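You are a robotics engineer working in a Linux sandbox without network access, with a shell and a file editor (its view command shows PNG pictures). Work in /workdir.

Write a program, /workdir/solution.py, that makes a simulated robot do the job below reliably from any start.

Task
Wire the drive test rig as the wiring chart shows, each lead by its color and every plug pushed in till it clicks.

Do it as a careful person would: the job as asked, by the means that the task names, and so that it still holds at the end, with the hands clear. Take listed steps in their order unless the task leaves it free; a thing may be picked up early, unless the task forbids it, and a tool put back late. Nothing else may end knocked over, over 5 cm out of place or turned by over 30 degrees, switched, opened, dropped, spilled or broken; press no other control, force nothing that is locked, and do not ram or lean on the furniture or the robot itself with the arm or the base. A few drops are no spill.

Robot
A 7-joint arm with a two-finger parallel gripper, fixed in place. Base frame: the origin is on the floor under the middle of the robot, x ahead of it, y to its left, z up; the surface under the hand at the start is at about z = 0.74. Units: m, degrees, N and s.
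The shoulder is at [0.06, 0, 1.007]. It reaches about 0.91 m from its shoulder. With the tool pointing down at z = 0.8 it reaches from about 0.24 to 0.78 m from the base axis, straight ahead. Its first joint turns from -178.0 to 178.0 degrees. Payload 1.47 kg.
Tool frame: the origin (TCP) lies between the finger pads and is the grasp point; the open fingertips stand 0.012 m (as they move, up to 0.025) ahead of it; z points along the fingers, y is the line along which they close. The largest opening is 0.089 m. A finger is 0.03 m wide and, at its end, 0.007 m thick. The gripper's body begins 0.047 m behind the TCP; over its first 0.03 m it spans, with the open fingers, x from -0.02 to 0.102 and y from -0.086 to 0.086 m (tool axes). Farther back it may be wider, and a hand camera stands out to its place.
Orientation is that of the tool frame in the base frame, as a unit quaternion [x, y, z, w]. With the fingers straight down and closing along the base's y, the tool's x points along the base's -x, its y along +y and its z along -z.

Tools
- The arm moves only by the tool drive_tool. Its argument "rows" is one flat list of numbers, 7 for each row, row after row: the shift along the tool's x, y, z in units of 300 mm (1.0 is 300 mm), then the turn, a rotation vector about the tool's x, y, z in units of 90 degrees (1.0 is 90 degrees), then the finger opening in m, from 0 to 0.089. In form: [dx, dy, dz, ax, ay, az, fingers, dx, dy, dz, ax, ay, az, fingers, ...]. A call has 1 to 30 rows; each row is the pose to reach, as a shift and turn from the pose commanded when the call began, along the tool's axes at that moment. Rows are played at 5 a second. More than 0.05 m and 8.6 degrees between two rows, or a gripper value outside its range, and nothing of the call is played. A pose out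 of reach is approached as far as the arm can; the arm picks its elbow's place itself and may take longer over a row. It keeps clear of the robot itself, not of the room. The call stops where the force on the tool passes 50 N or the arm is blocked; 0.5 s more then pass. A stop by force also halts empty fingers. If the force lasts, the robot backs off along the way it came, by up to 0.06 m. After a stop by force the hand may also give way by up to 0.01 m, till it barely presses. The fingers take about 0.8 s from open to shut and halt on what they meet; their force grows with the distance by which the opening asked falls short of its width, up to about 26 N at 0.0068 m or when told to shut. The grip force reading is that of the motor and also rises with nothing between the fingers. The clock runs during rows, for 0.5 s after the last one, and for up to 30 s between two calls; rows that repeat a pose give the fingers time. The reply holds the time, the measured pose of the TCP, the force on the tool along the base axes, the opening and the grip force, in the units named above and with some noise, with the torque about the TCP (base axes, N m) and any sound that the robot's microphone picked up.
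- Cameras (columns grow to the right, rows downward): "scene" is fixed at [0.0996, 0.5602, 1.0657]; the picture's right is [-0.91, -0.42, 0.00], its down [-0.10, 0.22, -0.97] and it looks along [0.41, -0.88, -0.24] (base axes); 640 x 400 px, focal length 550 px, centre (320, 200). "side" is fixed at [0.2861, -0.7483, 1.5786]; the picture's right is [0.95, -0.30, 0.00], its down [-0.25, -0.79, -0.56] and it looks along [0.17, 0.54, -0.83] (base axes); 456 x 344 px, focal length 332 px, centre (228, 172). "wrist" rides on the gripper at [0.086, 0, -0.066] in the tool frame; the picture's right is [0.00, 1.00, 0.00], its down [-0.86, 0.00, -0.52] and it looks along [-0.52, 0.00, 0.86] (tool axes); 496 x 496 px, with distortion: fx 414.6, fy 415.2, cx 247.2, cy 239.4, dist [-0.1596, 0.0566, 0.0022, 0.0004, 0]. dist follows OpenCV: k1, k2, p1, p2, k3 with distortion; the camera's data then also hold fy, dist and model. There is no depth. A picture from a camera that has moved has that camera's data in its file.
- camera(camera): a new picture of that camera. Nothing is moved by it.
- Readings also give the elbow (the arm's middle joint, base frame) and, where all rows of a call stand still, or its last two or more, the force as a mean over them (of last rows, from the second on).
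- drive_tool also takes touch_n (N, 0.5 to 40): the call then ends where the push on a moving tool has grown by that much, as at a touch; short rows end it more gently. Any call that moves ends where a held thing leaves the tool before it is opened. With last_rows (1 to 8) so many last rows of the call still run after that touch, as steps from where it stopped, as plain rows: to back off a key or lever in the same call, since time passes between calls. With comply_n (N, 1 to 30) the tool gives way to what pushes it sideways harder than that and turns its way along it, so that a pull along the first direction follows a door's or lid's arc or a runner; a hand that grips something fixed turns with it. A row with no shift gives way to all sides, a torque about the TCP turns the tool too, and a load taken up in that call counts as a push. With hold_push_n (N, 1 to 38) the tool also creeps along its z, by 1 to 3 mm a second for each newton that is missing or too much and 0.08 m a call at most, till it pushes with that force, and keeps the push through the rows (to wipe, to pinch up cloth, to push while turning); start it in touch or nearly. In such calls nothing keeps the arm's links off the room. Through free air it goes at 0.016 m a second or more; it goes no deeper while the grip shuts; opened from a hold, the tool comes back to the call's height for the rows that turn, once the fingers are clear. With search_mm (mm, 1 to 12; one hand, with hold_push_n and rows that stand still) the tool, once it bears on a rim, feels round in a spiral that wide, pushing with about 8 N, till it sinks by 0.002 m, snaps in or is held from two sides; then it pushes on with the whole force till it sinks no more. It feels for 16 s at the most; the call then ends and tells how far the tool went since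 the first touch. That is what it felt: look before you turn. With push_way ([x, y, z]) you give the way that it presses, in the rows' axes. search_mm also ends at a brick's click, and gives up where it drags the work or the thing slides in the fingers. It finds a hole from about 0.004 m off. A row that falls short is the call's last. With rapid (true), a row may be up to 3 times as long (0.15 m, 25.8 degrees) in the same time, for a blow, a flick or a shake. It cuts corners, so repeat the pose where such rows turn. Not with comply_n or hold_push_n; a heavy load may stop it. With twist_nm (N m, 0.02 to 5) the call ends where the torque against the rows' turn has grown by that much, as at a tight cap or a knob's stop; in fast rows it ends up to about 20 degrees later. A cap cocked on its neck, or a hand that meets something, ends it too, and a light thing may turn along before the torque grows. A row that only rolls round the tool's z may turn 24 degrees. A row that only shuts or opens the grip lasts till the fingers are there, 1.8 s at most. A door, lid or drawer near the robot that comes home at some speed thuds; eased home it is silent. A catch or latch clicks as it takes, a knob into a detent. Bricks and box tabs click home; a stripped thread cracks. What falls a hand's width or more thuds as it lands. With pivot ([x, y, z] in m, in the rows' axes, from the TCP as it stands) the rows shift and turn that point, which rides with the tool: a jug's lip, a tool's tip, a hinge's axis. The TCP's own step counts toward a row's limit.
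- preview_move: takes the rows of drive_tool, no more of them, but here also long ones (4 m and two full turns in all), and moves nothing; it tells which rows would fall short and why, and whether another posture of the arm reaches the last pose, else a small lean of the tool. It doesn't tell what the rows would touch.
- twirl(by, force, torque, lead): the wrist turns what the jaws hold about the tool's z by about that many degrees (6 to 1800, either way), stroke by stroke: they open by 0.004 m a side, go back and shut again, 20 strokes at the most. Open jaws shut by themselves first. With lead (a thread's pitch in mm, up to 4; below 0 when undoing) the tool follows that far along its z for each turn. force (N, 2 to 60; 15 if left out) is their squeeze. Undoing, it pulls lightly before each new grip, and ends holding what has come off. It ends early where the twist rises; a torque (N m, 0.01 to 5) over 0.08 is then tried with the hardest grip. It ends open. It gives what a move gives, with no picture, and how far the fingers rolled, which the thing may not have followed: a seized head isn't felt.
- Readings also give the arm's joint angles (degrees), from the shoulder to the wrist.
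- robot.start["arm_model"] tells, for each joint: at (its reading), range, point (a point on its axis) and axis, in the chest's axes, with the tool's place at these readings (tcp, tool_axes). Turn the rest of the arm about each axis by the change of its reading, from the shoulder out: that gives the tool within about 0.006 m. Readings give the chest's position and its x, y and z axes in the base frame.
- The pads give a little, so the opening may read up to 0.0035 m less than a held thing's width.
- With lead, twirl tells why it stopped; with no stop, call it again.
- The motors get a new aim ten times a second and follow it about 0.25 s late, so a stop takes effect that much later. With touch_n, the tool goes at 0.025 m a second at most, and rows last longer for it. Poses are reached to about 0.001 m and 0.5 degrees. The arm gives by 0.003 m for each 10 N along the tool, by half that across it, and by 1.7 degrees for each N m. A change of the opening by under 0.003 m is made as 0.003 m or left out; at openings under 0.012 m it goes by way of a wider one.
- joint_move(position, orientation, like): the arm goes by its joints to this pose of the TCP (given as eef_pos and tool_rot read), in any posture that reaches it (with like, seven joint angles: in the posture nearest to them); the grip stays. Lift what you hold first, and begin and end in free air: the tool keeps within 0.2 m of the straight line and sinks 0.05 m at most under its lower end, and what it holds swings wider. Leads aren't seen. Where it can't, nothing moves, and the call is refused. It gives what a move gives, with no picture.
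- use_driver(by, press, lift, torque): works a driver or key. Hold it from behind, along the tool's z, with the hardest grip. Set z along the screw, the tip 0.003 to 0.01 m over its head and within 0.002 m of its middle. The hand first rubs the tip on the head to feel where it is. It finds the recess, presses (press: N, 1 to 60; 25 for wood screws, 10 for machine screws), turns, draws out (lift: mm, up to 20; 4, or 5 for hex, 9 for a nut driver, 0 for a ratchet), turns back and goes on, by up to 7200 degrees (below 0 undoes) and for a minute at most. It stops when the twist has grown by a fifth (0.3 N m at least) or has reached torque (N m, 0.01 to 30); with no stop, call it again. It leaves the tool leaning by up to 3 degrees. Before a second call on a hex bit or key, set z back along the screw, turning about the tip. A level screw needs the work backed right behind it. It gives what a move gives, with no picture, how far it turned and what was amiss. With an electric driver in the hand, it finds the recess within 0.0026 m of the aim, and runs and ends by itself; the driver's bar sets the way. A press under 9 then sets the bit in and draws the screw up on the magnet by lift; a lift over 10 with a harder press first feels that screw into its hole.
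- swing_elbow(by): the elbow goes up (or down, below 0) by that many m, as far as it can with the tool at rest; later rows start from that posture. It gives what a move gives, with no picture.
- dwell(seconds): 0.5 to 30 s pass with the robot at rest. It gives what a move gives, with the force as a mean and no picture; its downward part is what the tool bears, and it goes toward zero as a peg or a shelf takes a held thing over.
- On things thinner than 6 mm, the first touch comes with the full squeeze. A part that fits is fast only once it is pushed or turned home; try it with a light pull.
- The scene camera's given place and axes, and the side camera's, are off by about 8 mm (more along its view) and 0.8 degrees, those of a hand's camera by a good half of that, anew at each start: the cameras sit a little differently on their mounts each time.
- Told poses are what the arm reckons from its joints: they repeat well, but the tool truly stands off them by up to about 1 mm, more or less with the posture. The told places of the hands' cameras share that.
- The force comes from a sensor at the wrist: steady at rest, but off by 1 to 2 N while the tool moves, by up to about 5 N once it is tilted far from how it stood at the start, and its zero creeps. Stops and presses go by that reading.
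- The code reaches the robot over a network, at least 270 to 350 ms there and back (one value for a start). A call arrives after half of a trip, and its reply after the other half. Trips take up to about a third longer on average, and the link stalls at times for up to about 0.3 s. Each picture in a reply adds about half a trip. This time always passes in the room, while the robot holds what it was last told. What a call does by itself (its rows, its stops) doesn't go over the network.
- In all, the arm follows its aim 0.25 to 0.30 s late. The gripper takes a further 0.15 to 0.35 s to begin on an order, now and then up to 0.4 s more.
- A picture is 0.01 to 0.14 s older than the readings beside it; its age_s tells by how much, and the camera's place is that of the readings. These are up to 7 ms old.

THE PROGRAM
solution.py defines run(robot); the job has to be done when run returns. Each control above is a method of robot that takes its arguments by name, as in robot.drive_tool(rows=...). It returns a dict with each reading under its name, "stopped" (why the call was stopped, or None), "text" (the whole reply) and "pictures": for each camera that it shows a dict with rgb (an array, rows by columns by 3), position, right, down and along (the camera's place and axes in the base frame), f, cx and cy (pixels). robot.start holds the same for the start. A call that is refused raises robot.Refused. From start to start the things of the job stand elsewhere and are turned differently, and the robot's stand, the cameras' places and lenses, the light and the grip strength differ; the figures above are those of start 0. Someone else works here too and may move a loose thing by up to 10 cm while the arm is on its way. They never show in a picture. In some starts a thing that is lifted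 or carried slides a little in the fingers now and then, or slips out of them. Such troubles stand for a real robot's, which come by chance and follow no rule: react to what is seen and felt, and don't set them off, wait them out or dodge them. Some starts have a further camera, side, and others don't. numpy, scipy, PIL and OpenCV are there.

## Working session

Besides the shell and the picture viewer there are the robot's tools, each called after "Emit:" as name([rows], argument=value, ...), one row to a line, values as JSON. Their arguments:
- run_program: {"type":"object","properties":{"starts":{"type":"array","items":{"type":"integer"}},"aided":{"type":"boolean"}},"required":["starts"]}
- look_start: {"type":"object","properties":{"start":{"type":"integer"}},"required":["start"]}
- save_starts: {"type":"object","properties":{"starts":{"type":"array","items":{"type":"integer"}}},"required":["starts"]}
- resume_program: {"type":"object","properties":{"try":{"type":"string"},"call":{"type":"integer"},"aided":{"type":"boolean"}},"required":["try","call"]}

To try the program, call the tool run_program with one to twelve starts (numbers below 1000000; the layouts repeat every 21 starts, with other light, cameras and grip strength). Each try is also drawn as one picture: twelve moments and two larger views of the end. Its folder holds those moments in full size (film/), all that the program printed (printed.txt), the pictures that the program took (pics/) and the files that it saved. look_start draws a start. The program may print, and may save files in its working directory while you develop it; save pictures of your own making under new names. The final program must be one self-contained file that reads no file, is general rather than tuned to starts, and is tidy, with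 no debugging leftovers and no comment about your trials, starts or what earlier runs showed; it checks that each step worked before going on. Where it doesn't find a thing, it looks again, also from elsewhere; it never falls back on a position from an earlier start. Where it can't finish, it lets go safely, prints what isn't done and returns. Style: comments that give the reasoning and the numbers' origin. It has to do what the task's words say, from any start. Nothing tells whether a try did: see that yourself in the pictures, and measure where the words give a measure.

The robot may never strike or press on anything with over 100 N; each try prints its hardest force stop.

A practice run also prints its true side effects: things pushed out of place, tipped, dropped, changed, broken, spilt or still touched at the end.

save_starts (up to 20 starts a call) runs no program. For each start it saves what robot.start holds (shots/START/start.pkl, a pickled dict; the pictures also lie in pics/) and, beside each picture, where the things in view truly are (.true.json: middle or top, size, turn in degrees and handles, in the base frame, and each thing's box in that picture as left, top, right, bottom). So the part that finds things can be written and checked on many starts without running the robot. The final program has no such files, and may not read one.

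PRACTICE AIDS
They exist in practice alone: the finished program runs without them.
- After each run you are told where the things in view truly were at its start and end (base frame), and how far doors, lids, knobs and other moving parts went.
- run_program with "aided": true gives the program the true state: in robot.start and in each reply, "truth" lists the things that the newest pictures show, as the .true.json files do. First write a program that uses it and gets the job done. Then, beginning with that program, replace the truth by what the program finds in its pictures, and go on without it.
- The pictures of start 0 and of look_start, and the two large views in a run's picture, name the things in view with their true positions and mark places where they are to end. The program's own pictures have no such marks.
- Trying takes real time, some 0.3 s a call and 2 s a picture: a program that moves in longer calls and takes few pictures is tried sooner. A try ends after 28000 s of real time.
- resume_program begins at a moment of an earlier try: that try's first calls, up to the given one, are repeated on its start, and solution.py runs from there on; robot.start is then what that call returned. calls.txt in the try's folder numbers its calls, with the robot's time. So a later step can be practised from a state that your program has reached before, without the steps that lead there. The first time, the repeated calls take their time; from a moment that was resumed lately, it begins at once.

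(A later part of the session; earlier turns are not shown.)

```bash
cd /workdir && cat src/3_rig.py src/4_plugs.py
```

```text
# ---------------------------------------------------------------------------------------------
# Finding the rig
# ---------------------------------------------------------------------------------------------

def locate_rig(pictures):
    """The rig's frame to a centimetre or two, from the row of coloured modules, or None.

    Each picture is laid onto the level of the modules' tops and of their fronts, and the
    row is slid and turned over these maps to where most of it meets its own hue.
    """
    cell, border = 8 * MM, 100
    xs = np.arange(-border, border + 125) * cell            # origins 0 to 1 m ahead
    ys = np.arange(-border - 100, border + 100) * cell      # and 0.8 m to either side
    coloured = [module for module in MODULES if module[0] is not None]
    levels = [MODULE_TOP, 20 * MM]
    maps = np.zeros((len(coloured), len(levels), len(xs), len(ys)), np.float32)
    for picture in pictures:
        view = View(picture)
        hue, saturation, value = cv2.split(
            cv2.cvtColor(view.rgb.astype(np.float32), cv2.COLOR_RGB2HSV))
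        vivid = ramp(saturation, 0.35, 0.55) * (value > 25)
        weight = 1.0 if "dist" in picture else 0.4      # the hand camera is nearer and truer
        for j, height in enumerate(levels):
            pixels = view.project(grid(xs, ys, BENCH_Z + height))
            for i, module in enumerate(coloured):
                match = vivid * ramp(abs(wrapped(hue - module[0])), 22, 12)
                maps[i, j] += weight * sample(match.astype(np.float32), pixels)

    best = (0.0, None, None)
    for yaw in np.arange(-80, 80, 1.0):
        found = np.zeros((len(coloured), 125, 200), np.float32)
        for i, (_, left, right, depth) in enumerate(coloured):
            # Level, mm behind the front and weight: the hue has to reach to the top's far
            # end and to the front's foot, and to stop there.
            spots = [(0, 8, 1), (0, depth - 8, 1), (1, 0, 1), (0, depth + 12, -1), (1, -16, -1)]
            for (j, x, weight), y in product(spots, -np.linspace(left + 5, right - 5, 5)):
                row, column, _ = np.rint(turn(yaw) @ [x, y, 0] * MM / cell + border).astype(int)
                found[i] += weight / 15 * maps[i, j, row:row + 125, column:column + 200]
        score = np.sqrt(found.clip(0)).sum(0)       # the root favours places where all fit
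        row, column = np.unravel_index(score.argmax(), score.shape)
        if score[row, column] > best[0]:
            origin = np.array([xs[border + row], ys[border + column], BENCH_Z])
            best = (score[row, column], Pose(origin, turn(yaw)), found[:, row, column])
    return best[1] if best[1] is not None and (best[2] > 0.15).sum() >= 4 else None


def find_socket(view, name, reach):
    """Where a free socket shows on the rig's front, within reach of its place, or None.

    A socket is a dark hole with a thin bright rim.  The front is redrawn flat on, where the
    rim has its true size and can be matched with a drawing of it.
    """
    kind, cell = KINDS[COLOUR_OF[name]], 0.25
    half = np.array(kind.rim) / 2

    def mesh(margin):
        wide, high = np.ceil((half + margin) / cell)
        return np.meshgrid(np.arange(-wide, wide + 1) * cell, np.arange(-high, high + 1) * cell)

    y, z = mesh(1.5)
    outside = np.hypot(y, z) - half[0] if kind.round else np.maximum(abs(y) - half[0],
                                                                     abs(z) - half[1])
    front = 0.1 if name == "BATTERY OUT" else 0.6       # how bright the module is beside the rim
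    drawing = np.exp(-outside ** 2 / 0.3) * (1 - front / 2) + front * ramp(outside, -0.5, 0.5)
    y, z = mesh(1.5 + reach / MM)
    patch = view.sample(view.rgb, socket_mouth(name) + np.stack([0 * y, y, z], -1) * MM)
    lightness = patch.min(-1).astype(np.float32) + patch.max(-1)
    score = cv2.matchTemplate(lightness, drawing.astype(np.float32), cv2.TM_CCOEFF_NORMED)
    row, column = np.unravel_index(score.argmax(), score.shape)
    if score[row, column] < 0.62 or not (0 < row < len(score) - 1
                                         and 0 < column < score.shape[1] - 1):
        return None

    def summit(line, i):
        before, top, after = line[i - 1:i + 2]
        return i + (before - after) / (2 * (before - 2 * top + after) - 1e-9) - len(line) // 2

    offset = np.array([0, summit(score[row], column), summit(score[:, column], row)])
    return socket_mouth(name) + offset * cell * MM


def calibrate(pictures, rig, mount_error, reaches, centred=()):
    """Fit the rig's frame and the hand camera's mounting error to the sockets in pictures.

    Seen with the hand turned and leaning in different ways, the two can be told apart, though
    poorly sideways.  That is settled by plugs held in the middle of the fingers: `centred`
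    lists a picture, such a plug's place in the base frame and the column where it showed.
    Each round looks for the sockets within a shorter reach of where the last one put them.
    Returns both, and for each picture the number of sockets that agree with the fit.
    """
    spread = np.r_[[5 * MM] * 3, [0.5] * 3]     # of the mounting error, as given with the task
    agreeing = np.zeros(len(pictures), int)
    for reach in reaches:
        sightings = []
        for picture in pictures:
            view = View(picture, rig, mount_error)
            places = {name: find_socket(view, name, reach) for name in SOCKETS
                      if view.shows(socket_mouth(name), margin=30)
                      and np.linalg.norm(socket_mouth(name) - view.pose.at) < 0.3}
            names = [name for name in places if places[name] is not None]
            sightings.append((np.reshape([socket_mouth(name) for name in names], (-1, 3)),
                              view.project(np.reshape([places[name] for name in names], (-1, 3)))))
        if sum(len(mouths) for mouths, _ in sightings) < 3:
            break

        def unpack(x, rig=rig):
            return rig.stepped([*x[:3], 0, 0, x[3]]), x[4:]

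        def misses(x):
            return [View(picture, *unpack(x)).project(mouths) - pixels
                    for picture, (mouths, pixels) in zip(pictures, sightings)]

        def residuals(x):
            # A rim's middle is measured to 0.3 px, but the arm's own error shifts all of a
            # picture's rims alike by about 1 px.  A held plug's middle is measured to 0.5 px.
            rims = [np.vstack([(miss - miss.mean(0)) / 0.3, miss.mean(0)])
                    for miss in misses(x) if len(miss)]
            columns = [View(picture, IDENTITY, x[4:]).project(point)[0] - column
                       for picture, point, column in centred]
            return np.r_[np.vstack(rims).ravel(), np.divide(columns, 0.5), x[4:] / spread,
                         (rig.at[2] + x[2] - BENCH_Z) / (0.5 * MM)]

        fit = least_squares(residuals, np.r_[np.zeros(4), mount_error], loss="soft_l1",
                            x_scale=np.r_[[5 * MM] * 3, 1, spread])
        agreeing = np.array([(np.linalg.norm(miss, axis=1) < 2).sum() for miss in misses(fit.x)])
        rig, mount_error = unpack(fit.x)
    return rig, mount_error, agreeing


# ---------------------------------------------------------------------------------------------
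# Finding plugs
# ---------------------------------------------------------------------------------------------

# Hue and how far it may stray, once the picture is balanced on the grey bench.
HUES = {"red": (1, 13), "orange": (27, 13), "yellow": (54, 14), "green": (122, 30),
        "blue": (220, 22)}
BOARD_EDGE = -5 * MM        # the modules' board stands out before their front
BENCH = (-0.33, -0.775, 0.19)       # its near and right edges, and where other things begin
SHOWING = 0.7               # least share of a plug that stands for the whole


def box(xs, ys, zs):
    return np.array([[x, y, z] for x in xs for y in ys for z in zs], float)


def fingertip(opening):
    """How far the fingertips stand ahead of the TCP; they swing on an arc as they shut."""
    return np.interp(opening, [0, 0.017, 0.03, 0.05, 0.089], [24.3, 25.3, 24.9, 23.1, 12.3]) * MM


def finger_shapes(opening):
    """Convex parts of both fingers, as points in the tool frame."""
    inner, tip = opening / 2 / MM, fingertip(opening) / MM
    pad = box((-15, 15), (inner, inner + 7), (tip, tip - 50))
    knuckle = box((-15, 15), (inner, inner + 14), (tip - 17, tip - 50))
    link = np.vstack([box((-15, 15), (inner + 2, inner + 24), (tip - 40,)),
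                      box((-20, 20), (15, 75), (-50,))])
    return [part * [MM, side * MM, MM] for part in (pad, knuckle, link) for side in (1, -1)]


class Sight:
    """A view of the bench, sorted pixel by pixel into the leads' colours and bare bench.

    What is neither (the rig, the fingers, other things) speaks neither for a plug nor against.
    """

    def __init__(self, view, tool, opening):
        self.view = view
        rgb = cv2.GaussianBlur(view.rgb.astype(np.float32), (0, 0), 0.7)
        self.logarithm = np.log(rgb + 25)       # edges count alike in light and in shade
        fingers = np.zeros(rgb.shape[:2], np.uint8)
        for part in finger_shapes(opening):
            outline = cv2.convexHull(view.project(tool(part)).astype(np.float32))
            cv2.fillConvexPoly(fingers, np.rint(outline).astype(np.int32), 1)
        self.unhidden = 1 - cv2.dilate(fingers, np.ones((5, 5))).astype(np.float32)
        rays = view.rays()
        landing = view.pose.at[0] + rays[..., 0] * view.pose.at[2] / np.maximum(-rays[..., 2], 1e-3)
        self.usable = usable = self.unhidden * (landing < BOARD_EDGE)

        _, saturation, value = cv2.split(cv2.cvtColor(rgb, cv2.COLOR_RGB2HSV))
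        grey = (usable > 0) & (saturation < 0.3) & (value > 40)
        cast = np.median(rgb[grey], axis=0) if grey.any() else np.full(3, 128, np.float32)
        rgb *= cast.mean() / cast
        hue, saturation, value = cv2.split(cv2.cvtColor(rgb, cv2.COLOR_RGB2HSV))
        window = 0.07 / view.pose.at[2] * view.focal[0]     # 7 cm: a plug is the lesser part
        lightness = value / local_median(np.where(grey, value, np.nan), window, cast.mean())
        vivid = ramp(saturation, 0.2, 0.6) * ramp(lightness, 0.3, 0.5)
        shares = {colour: vivid * ramp(abs(wrapped(hue - middle)), stray + 3, stray - 3)
                  for colour, (middle, stray) in HUES.items()}
        shares["white"] = ramp(lightness, 1.05, 1.35) * ramp(saturation, 0.3, 0.15)
        shares["black"] = ramp(lightness, 0.65, 0.35) * (1 - vivid)
        self.colours = shares       # these take in the rig, too
        self.shares = {colour: share * usable for colour, share in shares.items()}
        self.bench = np.clip(1 - vivid - shares["white"] - shares["black"], 0, 1) * usable


def local_median(image, window, default):
    """Median of the finite values in a window round each pixel, taken from 15 x 15 of them."""
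    step = max(1, int(window / 15))
    thinned = image[::step, ::step]
    windows = sliding_window_view(np.pad(thinned, 7, constant_values=np.nan), (15, 15))
    ranked = np.sort(windows.reshape(*thinned.shape, -1))
    count = np.isfinite(ranked).sum(-1)
    median = np.take_along_axis(ranked, count[..., None] // 2, -1)[..., 0]
    median[count < 10] = default
    return cv2.resize(median, image.shape[::-1], interpolation=cv2.INTER_LINEAR)


@dataclass(frozen=True, eq=False)
class Plug:
    colour: str
    pose: Pose                  # of the body's middle, x toward the nose
    match: float = 0.0          # 1 where the picture shows just its outline
    socket: str = None          # where it is seated
    cable: np.ndarray = None    # points from the boot to the lead's middle

    def shapes(self):
        """Points of its convex parts: body, boot, nose and the first bit of cable."""
        kind, front = KINDS[self.colour], BODY[0] / 2
        angles = np.radians(np.arange(0, 360, 30))

        def rod(*rings):
            return np.vstack([np.c_[0 * angles + x, np.cos(angles) * width / 2,
                                    np.sin(angles) * width / 2] for x, width in rings])

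        length, width, height = np.array(kind.nose) * MM
        nose = (rod((front, width), (front + length, width)) if kind.round else
                box((front, front + length), (width / 2, -width / 2), (height / 2, -height / 2)))
        end = -front - BOOT
        return [self.pose(points) for points in (
            box(*np.outer(BODY / 2 - 0.3 * MM, [1, -1])), rod((-front, 8.4 * MM), (end, 6 * MM)),
            nose, rod((end, CABLE), (end - 12 * MM, CABLE)))]

    def distances(self, eye, points):
        """For each part, how far points of a level plane lie outside its outline from the eye."""
        distances = []
        for shape in self.shapes():
            rays = shape - eye
            cast = rays[:, :2] * ((points[0, 0, 2] - eye[2]) / rays[:, 2:]) + eye[:2]
            hull = cast[cv2.convexHull(cast.astype(np.float32), returnPoints=False)[:, 0]]
            edges = np.roll(hull, -1, axis=0) - hull
            normals = edges[:, ::-1] * [1, -1] / np.linalg.norm(edges, axis=1, keepdims=True)
            beyond = normals @ points[..., :2].reshape(-1, 2).T - (hull * normals).sum(1)[:, None]
            distances.append(beyond.max(0).reshape(points.shape[:2]))
        return distances

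    def template(self, eye, points):
        """+1 where it shows its colour, -1 in a ring round it and 0 where either may be."""
        body, boot, nose, cable = self.distances(eye, points)
        solid = np.minimum(body, boot)
        if not KINDS[self.colour].metal:
            solid = np.minimum(solid, nose)
        ring = (solid > MM) & (solid < 6 * MM) & (nose > MM) & (cable > 3 * MM)
        template = np.where((solid < 0) | (cable < 0), 1, -1 * ring).astype(np.float32)
        return template / abs(template).sum()

    def edges(self, eye):
        """Points, a millimetre apart, and directions of the edges that show from the eye."""
        kind, eye = KINDS[self.colour], self.pose.inverse(eye)
        half, nose = BODY / 2 - 0.4 * MM, np.array(kind.nose) * MM / 2      # rounded edges
        lines = []
        for middle, size in [(np.zeros(3), half)] + [([BODY[0] / 2 + nose[0], 0, 0], nose)] * (
                not kind.round):
            for axis in range(3):
                for corner in box(*[(0,) if i == axis else (1, -1) for i in range(3)]):
                    if ((eye - middle) * corner > size).any():      # a face of it is turned to us
                        lines.append((middle + corner * size, np.eye(3)[axis] * (size[axis] - MM)))
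        aside = np.cross(eye, [1, 0, 0]) / np.linalg.norm(eye[1:])
        for side in (aside, -aside):        # the boot's two flanks
            lines.append((side * 3.5 * MM - [BODY[0] / 2 + 0.6 * BOOT, 0, 0],
                          side * 0.45 * MM + [3.8 * MM, 0, 0]))
        points, directions = [], []
        for middle, reach in lines:
            count = int(2 * np.linalg.norm(reach) / MM) + 1
            points += [middle + share * reach for share in np.linspace(-1, 1, count)]
            directions += [reach / np.linalg.norm(reach)] * count
        points, directions = np.array(points), np.array(directions)
        # The body hides a point if the way from it to the eye runs through the body.
        crossings = (np.array([-1, 1])[:, None, None] * (half - 0.3 * MM) - points) / (eye - points)
        hidden = np.maximum(crossings.min(0).max(-1), 0) < crossings.max(0).min(-1)
        return points[~hidden], directions[~hidden]


def lying_at(xy, yaw):
    return Pose(np.array([*xy[:2], BODY[2] / 2]), turn(yaw))


def match_plug(sight, colour, point, yaws=range(-180, 180, 10)):
    """The best of some headings, and of the places within 12 mm of a point, for a lying plug.

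    Right at the rig's foot a plug is judged by the part of it that shows against the bench.
    """
    cell, reach = 1.2 * MM, 10
    steps = np.arange(-32 - reach, 33 + reach) * cell
    points = grid(point[0] + steps, point[1] + steps, BODY[2] / 2)
    evidence = sight.view.sample(sight.shares[colour] - sight.bench, points)
    usable = sight.view.sample(sight.usable, points)
    best = Plug(colour, lying_at(point, 0))
    for yaw in yaws:
        template = Plug(colour, lying_at(point, yaw)).template(
            sight.view.pose.at, points[reach:-reach, reach:-reach])
        showing = cv2.matchTemplate(usable, abs(template), cv2.TM_CCORR)
        scores = cv2.matchTemplate(evidence, template, cv2.TM_CCORR) / np.maximum(showing, SHOWING)
        if scores.max() > best.match:
            shift = np.array(np.unravel_index(scores.argmax(), scores.shape)) - reach
            best = Plug(colour, lying_at(point[:2] + shift * cell, yaw), scores.max())
    return best


def fit_plug(sights, plug, spread, held=False):
    """Move a plug's pose until its edges lie on those in the pictures; returns how well, too.

    `spread` is how far it may well be off, along and about its own axes.  The contrast across
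    each edge point is tabled once; then clouds of poses, ever narrower, are scored on the table.
    """
    spread, random = np.asarray(spread, float), np.random.default_rng(0)
    offsets = np.arange(-40, 40.1, 0.25)        # px across an edge
    mean = np.zeros(6)
    for narrowing in (1.0, 0.3):
        here = Plug(plug.colour, plug.pose.stepped(mean * spread))
        tables, slopes = [], []
        for sight in sights:
            project = sight.view.project
            points, directions = here.edges(sight.view.pose.at)
            pixels = project(here.pose(points))
            along = project(here.pose(points + directions * MM)) - pixels
            across = along[:, ::-1] * [1, -1] / np.linalg.norm(along, axis=1, keepdims=True)
            ladder = pixels[:, None] + across[:, None] * offsets[:, None]
            contrast = np.linalg.norm(sample(sight.logarithm, ladder + across[:, None])
                                      - sample(sight.logarithm, ladder - across[:, None]), axis=-1)
            seen = sample(np.ones_like(sight.unhidden) if held else sight.unhidden, ladder)
            tables.append(np.where(seen > 0.99, contrast / (contrast + 0.4), 0.2))
            slopes.append(np.stack([
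                ((project(plug.pose.stepped((mean + 0.1 * unit) * spread)(points)) - pixels)
                 * across).sum(-1) / 0.1 for unit in np.eye(6)]))
        table, slope = np.vstack(tables), np.hstack(slopes)
        centre, cover = mean, np.eye(6) * narrowing ** 2
        for _ in range(7):
            cloud = random.multivariate_normal(centre, cover, 1200)
            rungs = np.rint((cloud - mean) @ slope / 0.25).astype(int) + len(offsets) // 2
            fits = table[np.arange(len(table)), np.clip(rungs, 0, len(offsets) - 1)].mean(1)
            best = cloud[np.argsort(0.006 * (cloud ** 2).sum(1) - fits)[:50]]
            centre, cover = best.mean(0), 1.5 * np.cov(best.T)
        mean = centre
    return replace(plug, pose=plug.pose.stepped(mean * spread)), fits.max()


def find_plugs(sight, colour):
    """The plugs of a colour that lie on the bench in a sight, the best matched first."""
    cell = 1.5 * MM
    points = grid(np.arange(BENCH[0], 0, cell), np.arange(*BENCH[1:], cell), BODY[2] / 2)
    # A cable fills a third of a 13 mm square, a plug's body all of it.
    fill, usable = (cv2.blur(sight.view.sample(image, points), (9, 9))
                    for image in (sight.shares[colour], sight.usable))
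    fill *= (abs(points - sight.view.pose.at)[..., 1] < 0.3) / np.maximum(usable, SHOWING)
    plugs = []
    for _ in range(5):
        if fill.max() < 0.6:
            break
        blob = points[np.unravel_index(cv2.blur(fill, (7, 7)).argmax(), fill.shape)]
        plug = match_plug(sight, colour, blob)
        fill[np.linalg.norm(points - blob, axis=-1) < 12 * MM] = 0
        fill[np.minimum.reduce(plug.distances(sight.view.pose.at, points)) < 3 * MM] = 0
        if plug.match > 0.4:
            plugs.append(plug)
    return sorted(plugs, key=lambda plug: -plug.match)
```

```bash
cd /workdir && cat src/5_arm.py src/6_leads.py
```

```text
# ---------------------------------------------------------------------------------------------
# The arm
# ---------------------------------------------------------------------------------------------

OPEN = 0.089


class Kinematics:
    """The arm's model, to tell beforehand what it reaches and in which posture.

    With the camera behind the fingers the last joint stands near +-180 degrees, across the
    gap in its range.  So the wrist has two windings (+1 and -1, that joint's sign).  One
    serves the bench's right and one its left; between them the elbow has to swing out.
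    """

    def __init__(self, start):
        model = start["arm_model"]
        chest = Pose(np.array(start["chest position"]), np.array(start["chest axes"]).T)
        self.readings = np.array(model["at"], float)
        self.points = chest(model["point"])
        self.axes = np.array(model["axis"]) @ chest.axes.T
        self.tool = chest @ Pose(np.array(model["tcp"]), np.array(model["tool_axes"]).T)
        self.shoulder = self.points[1]
        self.limits = np.array(model["range"], float) + [4, -4]
        self.limits[3, 0] = 45      # the elbow is straight at 23 degrees: 12 mm of reach spare

    def forward(self, joints):
        """The tool's pose, and each joint's point and axis."""
        chain, points, axes = IDENTITY, [], []
        for point, axis, angle in zip(self.points, self.axes, np.radians(joints - self.readings)):
            points.append(chain(point))
            axes.append(chain.axes @ axis)
            rotation = cv2.Rodrigues(axis * angle)[0]
            chain = chain @ Pose(point - rotation @ point, rotation)
        return chain @ self.tool, np.array(points), np.array(axes)

    def azimuth(self, point):
        return np.degrees(np.arctan2(point[1] - self.shoulder[1], point[0] - self.shoulder[0]))

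    def posture(self, pose, winding):
        """Joint angles for a pose and the elbow's swing out of the upright, inf if none."""
        limits = self.limits.copy()
        limits[6, 0 if winding > 0 else 1] = 0
        ease = 0.004 * np.eye(7)[[2, 4]]        # a slight liking for unrolled arm links

        def residuals(joints):
            tool = self.forward(joints)[0]
            twist = Rotation.from_matrix(tool.axes @ pose.axes.T).as_rotvec(degrees=True)
            return np.r_[(tool.at - pose.at) / MM, 3 * twist, ease @ joints]

        def jacobian(joints):
            tool, points, axes = self.forward(joints)
            return np.vstack([np.radians(np.cross(axes, tool.at - points).T) / MM,
                              3 * axes.T, ease])

        azimuth = self.azimuth(pose.at)
        roll = 180 * winding + wrapped(azimuth - pose.yaw)
        seed = np.clip([azimuth, 15, 20 * winding, 110, 0, 55, roll], *(limits + [1, -1]).T)
        fit = least_squares(residuals, seed, jacobian, bounds=limits.T, max_nfev=60, xtol=1e-4)
        if np.abs(fit.fun[:6]).max() > 1:
            return fit.x, np.inf
        points = self.forward(fit.x)[1] - self.shoulder
        level, bent = np.cross(points[4], [0, 0, 1]), np.cross(points[4], points[3])
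        cosine = level @ bent / np.linalg.norm(level) / np.linalg.norm(bent)
        return fit.x, np.degrees(np.arccos(np.clip(cosine, -1, 1)))


class Arm:
    """Moves the tool through poses given in `frame` and takes the hand camera's pictures."""

    def __init__(self, robot):
        self.robot = robot
        self.kinematics = Kinematics(robot.start)
        self.frame = IDENTITY
        self.mount_error = np.zeros(6)
        self.reply = robot.start
        self.opening = min(OPEN, self.reply["finger_gap"])
        self._aim = self._measured()        # the commanded pose, in the base frame

    def _measured(self):
        return Pose(np.array(self.reply["eef_pos"], float),
                    Rotation.from_quat(self.reply["tool_rot"]).as_matrix())

    @property
    def pose(self):
        return self.frame.inverse @ self._measured()

    @property
    def aim(self):
        return self.frame.inverse @ self._aim

    @property
    def gap(self):
        return self.reply["finger_gap"]

    @property
    def force(self):
        return np.array(self.reply.get("mean force", self.reply["ft_force"])) @ self.frame.axes

    @property
    def winding(self):
        return 1 if self.reply["joint angles"][6] > 0 else -1

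    def bearing(self, point):
        """The heading from the shoulder to a point."""
        return self.kinematics.azimuth(self.frame(point)) - self.frame.yaw

    @property
    def at_ease(self):
        """Move by move the elbow drifts aside, where the arm is less true and meets its limits."""
        return abs(self.reply["joint angles"][2]) < 75

    def heard(self, word):
        return word in str(self.reply.get("heard"))

    def picture(self):
        return self.robot.camera(camera="wrist")["pictures"]["wrist"]

    def view(self):
        return View(self.picture(), self.frame, self.mount_error)

    def sight(self):
        return Sight(self.view(), self.pose, self.gap)

    def _path(self, stops, step, angle):
        """Poses in the base frame from the aim through the stops, clear of the arm's foot."""
        shoulder, poses = self.kinematics.shoulder, [self._aim]
        for stop in stops:
            start, end = poses[-1], self.frame @ stop
            shift = start.step_to(end)
            count = int(max(1, np.ceil(np.linalg.norm(shift[:3]) / step),
                            np.ceil(np.linalg.norm(shift[3:]) / angle)))
            nearest = min(0.3, *(np.linalg.norm((pose.at - shoulder)[:2]) for pose in (start, end)))
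            for share in np.arange(1, count + 1) / count:
                pose = start.stepped(shift * share)
                outward = (pose.at - shoulder)[:2]
                poses.append(pose.shifted(*outward * max(0, nearest / np.linalg.norm(outward) - 1)))
        return poses[1:]

    def _rows(self, poses):
        units = np.array([0.3] * 3 + [90.0] * 3)
        return [float(number) for pose in poses
                for number in (*self._aim.step_to(pose) / units, self.opening)]

    def move(self, *stops, step=0.035, opening=None, rest=0, **options):
        """Go straight from stop to stop, by `step` a row, and stay `rest` rows at the last.

        Returns whether the tool got there, rather than being stopped or falling short.
        """
        if opening is not None:
            self.opening = opening
        poses = self._path(stops, step, angle=7)
        poses += poses[-1:] * rest
        for first in range(0, len(poses), 30):
            part = poses[first:first + 30]
            self.reply = self.robot.drive_tool(rows=self._rows(part), **options)
            if self.reply["stopped"] or "out of reach" in self.reply["text"]:
                self._aim = self._measured()
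                return False
            self._aim = part[-1]
        return True

    def go(self, *stops, **options):
        """A move through free air, which has to get there."""
        if not self.move(*stops, **options):
            raise Trouble(f"the hand did not get there ({self.reply['stopped'] or 'out of reach'})")
        # Rows count from the commanded pose, which is never told.  The measured one scatters
        # round it by 0.3 mm, so a share of a small difference keeps the two in step.
        lag = self._aim.step_to(self._measured())
        self._aim = self._aim.stepped(lag * (1 if np.linalg.norm(lag[:3]) > 1.2 * MM else 0.3))

    def grip(self, opening):
        """Set the opening; such a row lasts until the fingers are there."""
        self.move(self.aim, opening=opening)

    def feel(self, search_mm):
        """Feel for a hole along the frame's x; a harder push would tilt the yielding hand."""
        self.reply = self.robot.drive_tool(
            rows=self._rows([self._aim] * 10), hold_push_n=10, search_mm=search_mm,
            push_way=self.aim.axes[0].tolist())
        self._aim = self._measured()

    def swing_for(self, poses, winding):
        """The widest swing of the elbow that these poses need, inf if one is out of reach."""
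        widest = 0.0
        for pose in poses:
            widest = max(widest, self.kinematics.posture(self.frame @ pose, winding)[1])
            if widest == np.inf:
                break
        return widest

    def can_follow(self, stops):
        """Whether the arm, from its present posture, would get through these stops."""
        rows = self._rows(self._path(stops, step=0.15, angle=45))
        return "would fall short" not in self.robot.preview_move(rows=rows)["text"]

    def rewind(self, pose, joints):
        """Go to a pose by the joints, in the posture nearest to these, if the arm can."""
        target = self.frame @ pose
        with suppress(self.robot.Refused):      # then nothing has moved
            self.reply = self.robot.joint_move(
                position=target.at.tolist(), like=joints.tolist(),
                orientation=Rotation.from_matrix(target.axes).as_quat().tolist())
            self._aim = self._measured()


# ---------------------------------------------------------------------------------------------
# Where the cables run
# ---------------------------------------------------------------------------------------------

LINK = 6 * MM       # a cable is kept as points this far apart, from its plug's boot on


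def seated_at(socket):
    return Pose(socket_mouth(socket) - [BODY[0] / 2, 0, 0], np.eye(3))


def half_length(colour):
    """From a boot to the lead's middle; the leads are cut to suit the span they bridge."""
    left, right = CHART[colour]
    return (126 + 0.31 * (SOCKETS[right] - SOCKETS[left])) * MM


def sag(height, arc):
    """A cable's height along its length: its stiffness carries it 12 cm before it lies."""
    return CABLE / 2 + (height - CABLE / 2) * np.interp(arc / MM, [0, 20, 45, 95, 125],
                                                        [1, 0.92, 0.7, 0.25, 0])


def in_socket(sights, socket):
    """How clearly a plug of the right colour sits in a socket, from 0 to 1.

    The body's top and the cable's start both have to show, from every side that they are
    seen from: a module or a plug lying below may pass for them in one picture.
    """
    top, stub = (seated_at(socket)(grid(xs * MM, np.arange(-4, 4.1) * MM, z))
                 for xs, z in [(np.arange(-10, 6, 2), BODY[2] / 2), (np.arange(-38, -20, 2), -MM)])
    return min((sight.view.sample(sight.colours[COLOUR_OF[socket]], part).max(1).mean()
                for sight, part in product(sights, (top, stub))
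                if sight.view.sample(sight.unhidden, part).min() > 0.99), default=0.5)


def trace(sights, plug):
    """The plug with the points of its cable up to the lead's middle, and how well they fit.

    Many gently bent paths are grown side by side, and those that keep to the lead's colour
    survive.  Other colours count as neither, so a path runs on under a crossing cable.
    """
    images = [(sight.view, sight.shares[plug.colour] - 0.4 * sight.bench) for sight in sights
              if sight.view.shows(plug.pose.at)]
    bends = np.array([0, 4, -4, 10, -10, 18, -18, 28, -28])
    paths = plug.pose([[[-BODY[0] / 2 - BOOT, 0, 0]]])
    headings, scores = np.array([plug.pose.yaw + 180]), np.zeros(1)
    for arc in np.arange(LINK, half_length(plug.colour), LINK):
        parents = np.repeat(np.arange(len(paths)), len(bends))
        headings = (headings[:, None] + bends).ravel()
        scores = (scores[:, None] - (bends / 30) ** 2).ravel()
        last = paths[parents, -1]
        ends = last + LINK * np.c_[np.cos(np.radians(headings)), np.sin(np.radians(headings)),
                                   0 * headings]
        ends[:, 2] = sag(plug.pose.at[2], arc)
        probes = np.stack([ends, (ends + last) / 2])
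        scores += np.max([np.where(view.shows(probes), view.sample(image, probes), -0.4)
                          for view, image in images], axis=0).mean(0)
        ranked = np.argsort(-scores)
        states = np.c_[ends[ranked, :2] / (1.5 * MM), headings[ranked] / 8].round()
        kept = ranked[np.sort(np.unique(states, axis=0, return_index=True)[1])[:300]]
        paths = np.concatenate([paths[parents[kept]], ends[kept, None]], axis=1)
        headings, scores = headings[kept], scores[kept]
    return replace(plug, cable=paths[0]), scores[0]


def with_cable(sights, plug):
    """The plug with its cable traced.  A loose one's nose is the end that has no cable."""
    flipped = replace(plug, pose=lying_at(plug.pose.at, plug.pose.yaw + 180))
    return max((trace(sights, end) for end in [plug] + [flipped] * (not plug.socket)),
               key=lambda traced: traced[1])[0]


def strand(socket, middle=None):
    """A plug as it will sit in a socket, its cable curving toward the lead's middle.

    Unless told, the middle is where it comes to lie once both plugs are in.
    """
    colour, pose = COLOUR_OF[socket], seated_at(socket)
    length, boot = half_length(colour), pose([-BODY[0] / 2 - BOOT, 0, 0])
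    if middle is None:
        aside = np.mean([socket_mouth(name)[1] for name in CHART[colour]]) - boot[1]
        middle = boot + [-np.sqrt(length ** 2 - aside ** 2), aside, 0]
    chord = (middle - boot) * [1, 1, 0]
    chord *= 0.95 * length / np.linalg.norm(chord)
    controls = [boot, boot - [60 * MM, 0, 0], boot + chord * [1, 0.75, 0], boot + chord]
    t = np.linspace(0, 1, int(length / LINK) + 1)[:, None]
    cable = sum(weight * t ** i * (1 - t) ** (3 - i) * control
                for i, (weight, control) in enumerate(zip((1, 3, 3, 1), controls)))
    cable[:, 2] = sag(SOCKET_Z, t[:, 0] * length)
    return Plug(colour, pose, socket=socket, cable=cable)


# ---------------------------------------------------------------------------------------------
# Room for the fingers
# ---------------------------------------------------------------------------------------------

AJAR = 0.026        # 4.5 mm to each side of a plug, and clear of one in the next socket
NIP = 0.016         # 6 mm to each side of a cable
BLOCKED = 3.0       # hindrance at which the fingers do not go in
PAD_FRONT = BODY[0] / 2 - 5 * MM        # so that the plug goes home before the pads meet the rig

# Ways to hold a plug: the hand's lean, the fingertips' height over the bench, and a cost for
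# the smaller hold.  Leaning keeps the hand off the rig; high tips stay over a lying cable.
HOLD_COSTS = {(0, 2 * MM): 0.0, (0, 5 * MM): 0.1, (10, 2 * MM): 0.1, (10, 5 * MM): 0.25,
              (20, 2 * MM): 0.3, (30, 2 * MM): 1.0}

# Where the fingers may come down before they slide to a plug, in mm along its axes: on it,
# beside it and just high enough to pass over it, or astride its nose or its cable.
SLIDES = np.array([(0, 0, 0)] + [(0, y, 12.5) for y in (12, -12, 24, -24, 36, -36, 48, -48)]
                  + [(x, 0, 0) for x in (15, -15, 30, -30)]) * MM


@dataclass(frozen=True, eq=False)
class Grab:
    """A way for the fingers to a plug or its cable."""
    tool: Pose                  # where they shut
    opening: float
    slide: np.ndarray           # from there to where they come down
    cost: float
    hold: tuple = None          # of a plug, one of HOLD_COSTS
    drag: np.ndarray = None     # of a cable, once it is pinched

    @property
    def stops(self):
        landing = self.tool.shifted(*self.slide)
        return [landing, landing.shifted(*-self.slide[:2]), self.tool]


def backed(tool, height):
    """The tool drawn back along its fingers until the TCP is at least that high."""
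    return tool.shifted(*tool.axes[:, 2] * max(0.0, height - tool.at[2]) / tool.axes[2, 2])


def fingers_at(pose, ahead, lean, clearance):
    """The tool's pose with the pads' front corners `ahead` of a pose, astride its x axis, and
    their rear corners `clearance` over the bench."""
    front, rear = box((-15 * MM, 15 * MM), (0,), (fingertip(BODY[1]),)) @ hand_axes(0, lean).T
    at = pose.at + turn(pose.yaw) @ [ahead - front[0], 0, 0]
    return Pose(np.r_[at[:2], clearance - rear[2]], hand_axes(pose.yaw, lean))


def beside(plug, others, reach):
    """Whether one of the others' cables passes within reach of a plug's body."""
    return any((abs(plug.pose.inverse(other.cable)[:, :2]) < BODY[:2] / 2 + reach).all(1).any()
               for other in others)


def intrusion(points, opening):
    """How deep points of the tool frame lie in or between the pads, and in the whole hand.

    Each part counts from its lower end upward, as the hand comes in along its fingers.  The
    sizes, in mm, were measured in pictures of the scene camera.
    """
    x, y, z = np.moveaxis(points, -1, 0) / MM
    up, inner = fingertip(opening) / MM - z, opening / MM / 2
    linkage = np.interp(up, [38, 42, 52, 68], [inner + 13, inner + 17, inner + 19, 62])
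    # Pads, their linkage, body and camera: middle along x, half depth, half width, lower end.
    depths = [np.minimum(np.minimum(depth - abs(x - middle), width - abs(y)), up - foot) * MM
              for middle, depth, width, foot in [(0, 15.5, inner + 6.5, 0), (0, 8, linkage, 6),
                                                 (2.5, 25, 50, 66), (85, 18, 16, 78)]]
    return depths[0], np.maximum.reduce(depths)


class Clutter:
    """What stands, lies and hangs round a plug."""

    def __init__(self, plug, plugs, reach=0.08):
        ys = plug.pose.at[1] + np.arange(-reach - 0.02, reach + 0.02, 4 * MM)
        front = [(BOARD_EDGE, 12 * MM), (0, SOCKET_Z), (0, 0.06), (0, MODULE_TOP),
                 (20 * MM, MODULE_TOP + 20 * MM)]
        outline = np.vstack([box(np.linspace(-13, 13, 5), (-8.5, 0, 8.5), (6.5,)),
                             box((-22, -18, 18, 22), (-4, 4), (3,))]) * MM
        firm = [box((x,), ys, (z,)) for x, z in front]
        loose, cables = [np.ones((1, 3))], [np.ones((1, 3))]        # never empty
        leverage, across = [[1]], [[0]]
        for other in plugs:
            if other is plug or not beside(plug, [other], reach):
                continue
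            cable = other.cable + [0, 0, CABLE / 2]         # its upper side
            (firm if other.socket else loose).append(other.pose(outline))
            if other.socket:
                # A light push on its first 12 mm is enough to lever a seated plug out.  And
                # wired after the loose plug came to lie here, the cable runs over that.
                firm.append(cable[:3])
                over = (abs(plug.pose.inverse(cable)[:, :2]) < BODY[:2] / 2 + CABLE).all(1)
                cable[over, 2] = np.maximum(cable[over, 2], BODY[2] + CABLE)
            cables.append(cable)
            arcs = np.arange(1, len(cable) + 1) * LINK
            leverage.append(arcs if other.socket else np.ones(len(cable)))
            across.append(abs(np.gradient(cable[:, 1])) / LINK * bool(other.socket))
        self.firm, self.loose, self.cables = np.vstack(firm), np.vstack(loose), np.vstack(cables)
        self.leverage, self.across = np.concatenate(leverage), np.concatenate(across)

    def hindrance(self, tool, opening, ways, shutting):
        """The cost of each of some ways of the hand: shifts from a pose, by way and stage.

        Firm things must not be touched.  A loose plug may be nudged, but not landed on.  A cable
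        may be pushed aside, the farther from a seated plug the better.  But a seated loop is
        taut once pushed 15 mm away from the rig, and a cable that is between the fingers as they
        shut would be carried off.
        """
        firm, cables = tool.inverse(self.firm), tool.inverse(self.cables)
        firm = firm[np.linalg.norm(firm, axis=1) < 0.1 + np.linalg.norm(ways, axis=-1).max()]
        to_go = ways[:, -1:] - ways
        ahead = np.linalg.norm(to_go[..., :2], axis=-1, keepdims=True)
        shifts = (ways @ tool.axes)[:, :, None]
        touch = intrusion(firm - shifts, opening)[1].max((1, 2), initial=-1)
        nudge = intrusion(tool.inverse(self.loose) - shifts, opening)[1].max(2)
        landing = nudge[np.arange(len(ways)), ways[..., 2].argmin(1)]
        between, depths = intrusion(cables - shifts, opening)
        shoved = depths.clip(0) + ahead * (between > 0)
        stretched = (between > 0) * self.across * -to_go[..., :1]
        costs = (2 * BLOCKED * ramp(touch, -4 * MM, MM) + BLOCKED * ramp(landing, -3 * MM, MM)
                 + 0.5 * ramp(nudge.max(1), -2 * MM, 2 * MM) + 5 * ahead[:, 0, 0]
                 + 2 * (shoved / self.leverage).max((1, 2)) ** 2
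                 + 2 * ramp(stretched.max((1, 2)), 0, 15 * MM))
        if shutting:
            caught = np.maximum(between[:, 0], np.where(shoved[:, :-1].any(1), -1, between[:, -1]))
            high = cables[:, 2] < fingertip(opening)
            costs += 2 * (high * ramp(caught, -6 * MM, 3 * MM)).max(1)
        return costs

    def grab(self, tool, opening, height):
        """The least hindered way to a pose, over a thing of that height."""
        slides = SLIDES @ turn(tool.yaw).T
        slides[:, 2] = slides[:, 2].clip(0, height)
        left = np.r_[np.linspace(1, 0, 7), 0][:, None]      # the last stage is the dip
        costs = self.hindrance(tool, opening, slides[:, None] * np.c_[left, left, np.arange(8) < 7],
                               shutting=True)
        return Grab(tool, opening, slides[costs.argmin()], costs.min())

    def overhangs(self, point):
        """Whether a seated plug is in the way of lifting a point."""
        above = self.firm[(self.firm[:, 2] > 0.03) & (self.firm[:, 0] < BOARD_EDGE)]
        return (np.linalg.norm((above - point)[:, :2], axis=1) < 8 * MM).any()


def plug_grabs(plug, plugs, holds=tuple(HOLD_COSTS)):
    """The ways to take a plug by its sides, the least hindered first."""
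    clutter, grabs = Clutter(plug, plugs), []
    trapped = BLOCKED * clutter.overhangs(plug.pose([BODY[0] / 2 + 4 * MM, 0, 0]))
    for hold in holds:
        lean, clearance = hold
        grab = clutter.grab(fingers_at(plug.pose, PAD_FRONT, lean, clearance), AJAR,
                            BODY[2] + 1.5 * MM - clearance)
        grabs.append(replace(grab, cost=grab.cost + HOLD_COSTS[hold] + trapped, hold=hold))
    return sorted(grabs, key=lambda grab: grab.cost)


def hindrance(plug, plugs):
    """How much a plug is hindered, judged by an upright and a leaning hold."""
    return plug_grabs(plug, plugs, [(0, 5 * MM), (20, 2 * MM)])[0].cost


def way_out(plug, others):
    """How far a plug has to be drawn back, lest its front lift another cable."""
    tip = BODY[0] / 2 + KINDS[plug.colour].nose[0] * MM
    x, y, _ = plug.pose.inverse(np.vstack([other.cable for other in others] + [np.ones(3)])).T
    over = (abs(y) < BODY[1] / 2) & (x > -BODY[0] / 2) & (x < tip + CABLE / 2)
    return tip + CABLE - x[over].min() if over.any() else 0.0


def tug_grabs(plug, plugs, socket):
    """The ways to pinch a plug's cable and drag it back from the rig, the best first.

    They are judged by the room for the fingers, by that for taking the plug afterward, even if
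    the springy lead should push it part of the way back, and by its way to the socket.
    """
    others = [other for other in plugs if other is not plug]
    anchors = [end.cable[0] for end in others if end.colour == plug.colour and end.socket]
    drags = box((-0.02, -0.045, -0.07), np.arange(-0.06, 0.065, 0.015), (0,))
    drags = drags[np.linalg.norm(drags, axis=1) > 0.04]     # less would just spring back
    after = [np.mean([hindrance(replace(plug, pose=plug.pose.shifted(*drag * share)), others)
                      for share in ([1, 1, 0], [0.5, 0.8, 0])])
             + 3 * np.linalg.norm(plug.pose.at + drag - socket_mouth(socket)) for drag in drags]
    ways = drags[:, None] * np.linspace(0, 1, 10)[:, None] + [0, 0, 2 * MM]
    clutter, grabs = Clutter(plug, others, reach=0.28), []
    for link, lean in product(range(2, len(plug.cable) - 2, 2), (0, 12, -12)):
        along = plug.cable[link - 2] - plug.cable[link + 2]
        yaw = wrapped(2 * np.degrees(np.arctan2(along[1], along[0]))) / 2   # either way round
        tool = fingers_at(Pose(plug.cable[link], turn(yaw)), 15 * MM, lean, MM)
        grab = clutter.grab(tool, NIP, 2 * CABLE)
        if grab.cost < BLOCKED and tool.at[0] < BOARD_EDGE:
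            # The nearer the pinch, the better the plug follows.  It keeps off the bench's edges
            # and leaves slack in the cable to a seated mate.
            ends, rest = plug.cable[link] + drags, 2 * half_length(plug.colour) - link * LINK
            strain = sum(ramp(rest - np.linalg.norm(ends - at, axis=1), 0.035, 0.015)
                         for at in anchors) + (ends[:, :2] < np.add(BENCH[:2], 0.04)).any(1)
            costs = (grab.cost + clutter.hindrance(tool, CABLE, ways, shutting=False) + after
                     + 0.03 * (link + abs(lean)) + BLOCKED * strain)
            grabs += [replace(grab, cost=costs[i], drag=drags[i]) for i in np.argsort(costs)[:3]]
    return sorted(grabs, key=lambda grab: grab.cost)


# ---------------------------------------------------------------------------------------------
# The order of work
# ---------------------------------------------------------------------------------------------

def harm(colour, plug, plugs):
    """What wiring a lead does to a loose plug of another: it may hang its cable over the plug,
    or drag it along with the part that sweeps over the bench."""
    strands = [strand(socket) for socket in CHART[colour]]
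    if not beside(plug, strands + [end for end in plugs if end.colour == colour], 0.12):
        return 0.0
    hung = np.mean([hindrance(replace(plug, pose=plug.pose.shifted(y=y)), strands)
                    for y in (-6 * MM, 0, 6 * MM)]) - hindrance(plug, [])
    swept = np.vstack([end.cable[10:] for end in plugs if end.colour == colour]
                      + [end.cable[end.cable[:, 2] < BODY[2]] for end in strands])
    hull = cv2.convexHull(swept[:, :2].astype(np.float32))
    inside = cv2.pointPolygonTest(hull, tuple(plug.pose.at[:2].tolist()), True)
    gap = min(np.linalg.norm((end.cable - plug.pose.at)[:, :2], axis=1).min() for end in strands)
    return max(0.0, hung) + 0.3 * ramp(gap, 0.05, 0.02) + ramp(inside, -15 * MM, 5 * MM)


def buried(plug, other, sights):
    """How badly another plug's cable lies on top of this plug or its cable, from 0 to 1.

    Near the plug, the upper cable would be lifted with it; near the middle it just slides off.
    """
    top = plug.pose(box(np.arange(12, -24, -6) * MM, (-5 * MM, 0, 5 * MM), (BODY[2] / 2,)))
    points = np.vstack([top, plug.cable])
    weights = np.r_[np.ones(len(top)), np.linspace(0.6, 0.1, len(plug.cable))]
    gaps = np.linalg.norm(points[:, None, :2] - other.cable[:, :2], axis=-1).min(1)
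    upper = np.mean([sight.view.sample(sight.shares[other.colour] - sight.shares[plug.colour],
                                       points[None])[0] for sight in sights
                     if sight.view.shows(plug.pose.at)], axis=0)
    return (weights * (gaps < LINK) * ramp(upper, 0.1, 0.4)).max()


def plan_order(plugs, sights):
    """The order of the unfinished leads in which they get least into each other's way."""
    loose = [plug for plug in plugs if not plug.socket]
    colours = [colour for colour in CHART if any(plug.colour == colour for plug in loose)]
    costs = {pair: 0.0 for pair in permutations(colours, 2)}      # of one going before the other
    for (first, later), plug in product(costs, loose):
        if plug.colour == later:        # at worst it has to be tugged free
            costs[first, later] += min(harm(first, plug, plugs), 1.4)
        elif plug.colour == first:
            ends = [end for end in plugs if end.colour == later]
            costs[first, later] += (hindrance(plug, ends) - hindrance(plug, [])
                                    + 3 * max(buried(plug, end, sights) for end in ends))
    note("costs", {f"{a[:3]}<{b[:3]}": round(float(c), 1) for (a, b), c in costs.items() if c > 0.15})
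    return min(permutations(colours),
               key=lambda order: sum(costs[pair] for pair in combinations(order, 2)))


def free_spot(plug, others):
    """The best place to lay a plug down, a little back from where it is held."""
    spots = [replace(plug, pose=lying_at(at, np.clip(plug.pose.yaw, -45, 45)))
             for at in box(np.minimum(plug.pose.at[0], [-0.06, -0.09]),
                           plug.pose.at[1] + np.arange(-0.04, 0.045, 0.01), (0,))]
    return min(spots, key=lambda spot: hindrance(spot, others) + beside(spot, others, CABLE)
               + 5 * np.linalg.norm(spot.pose.at - plug.pose.at)).pose
```

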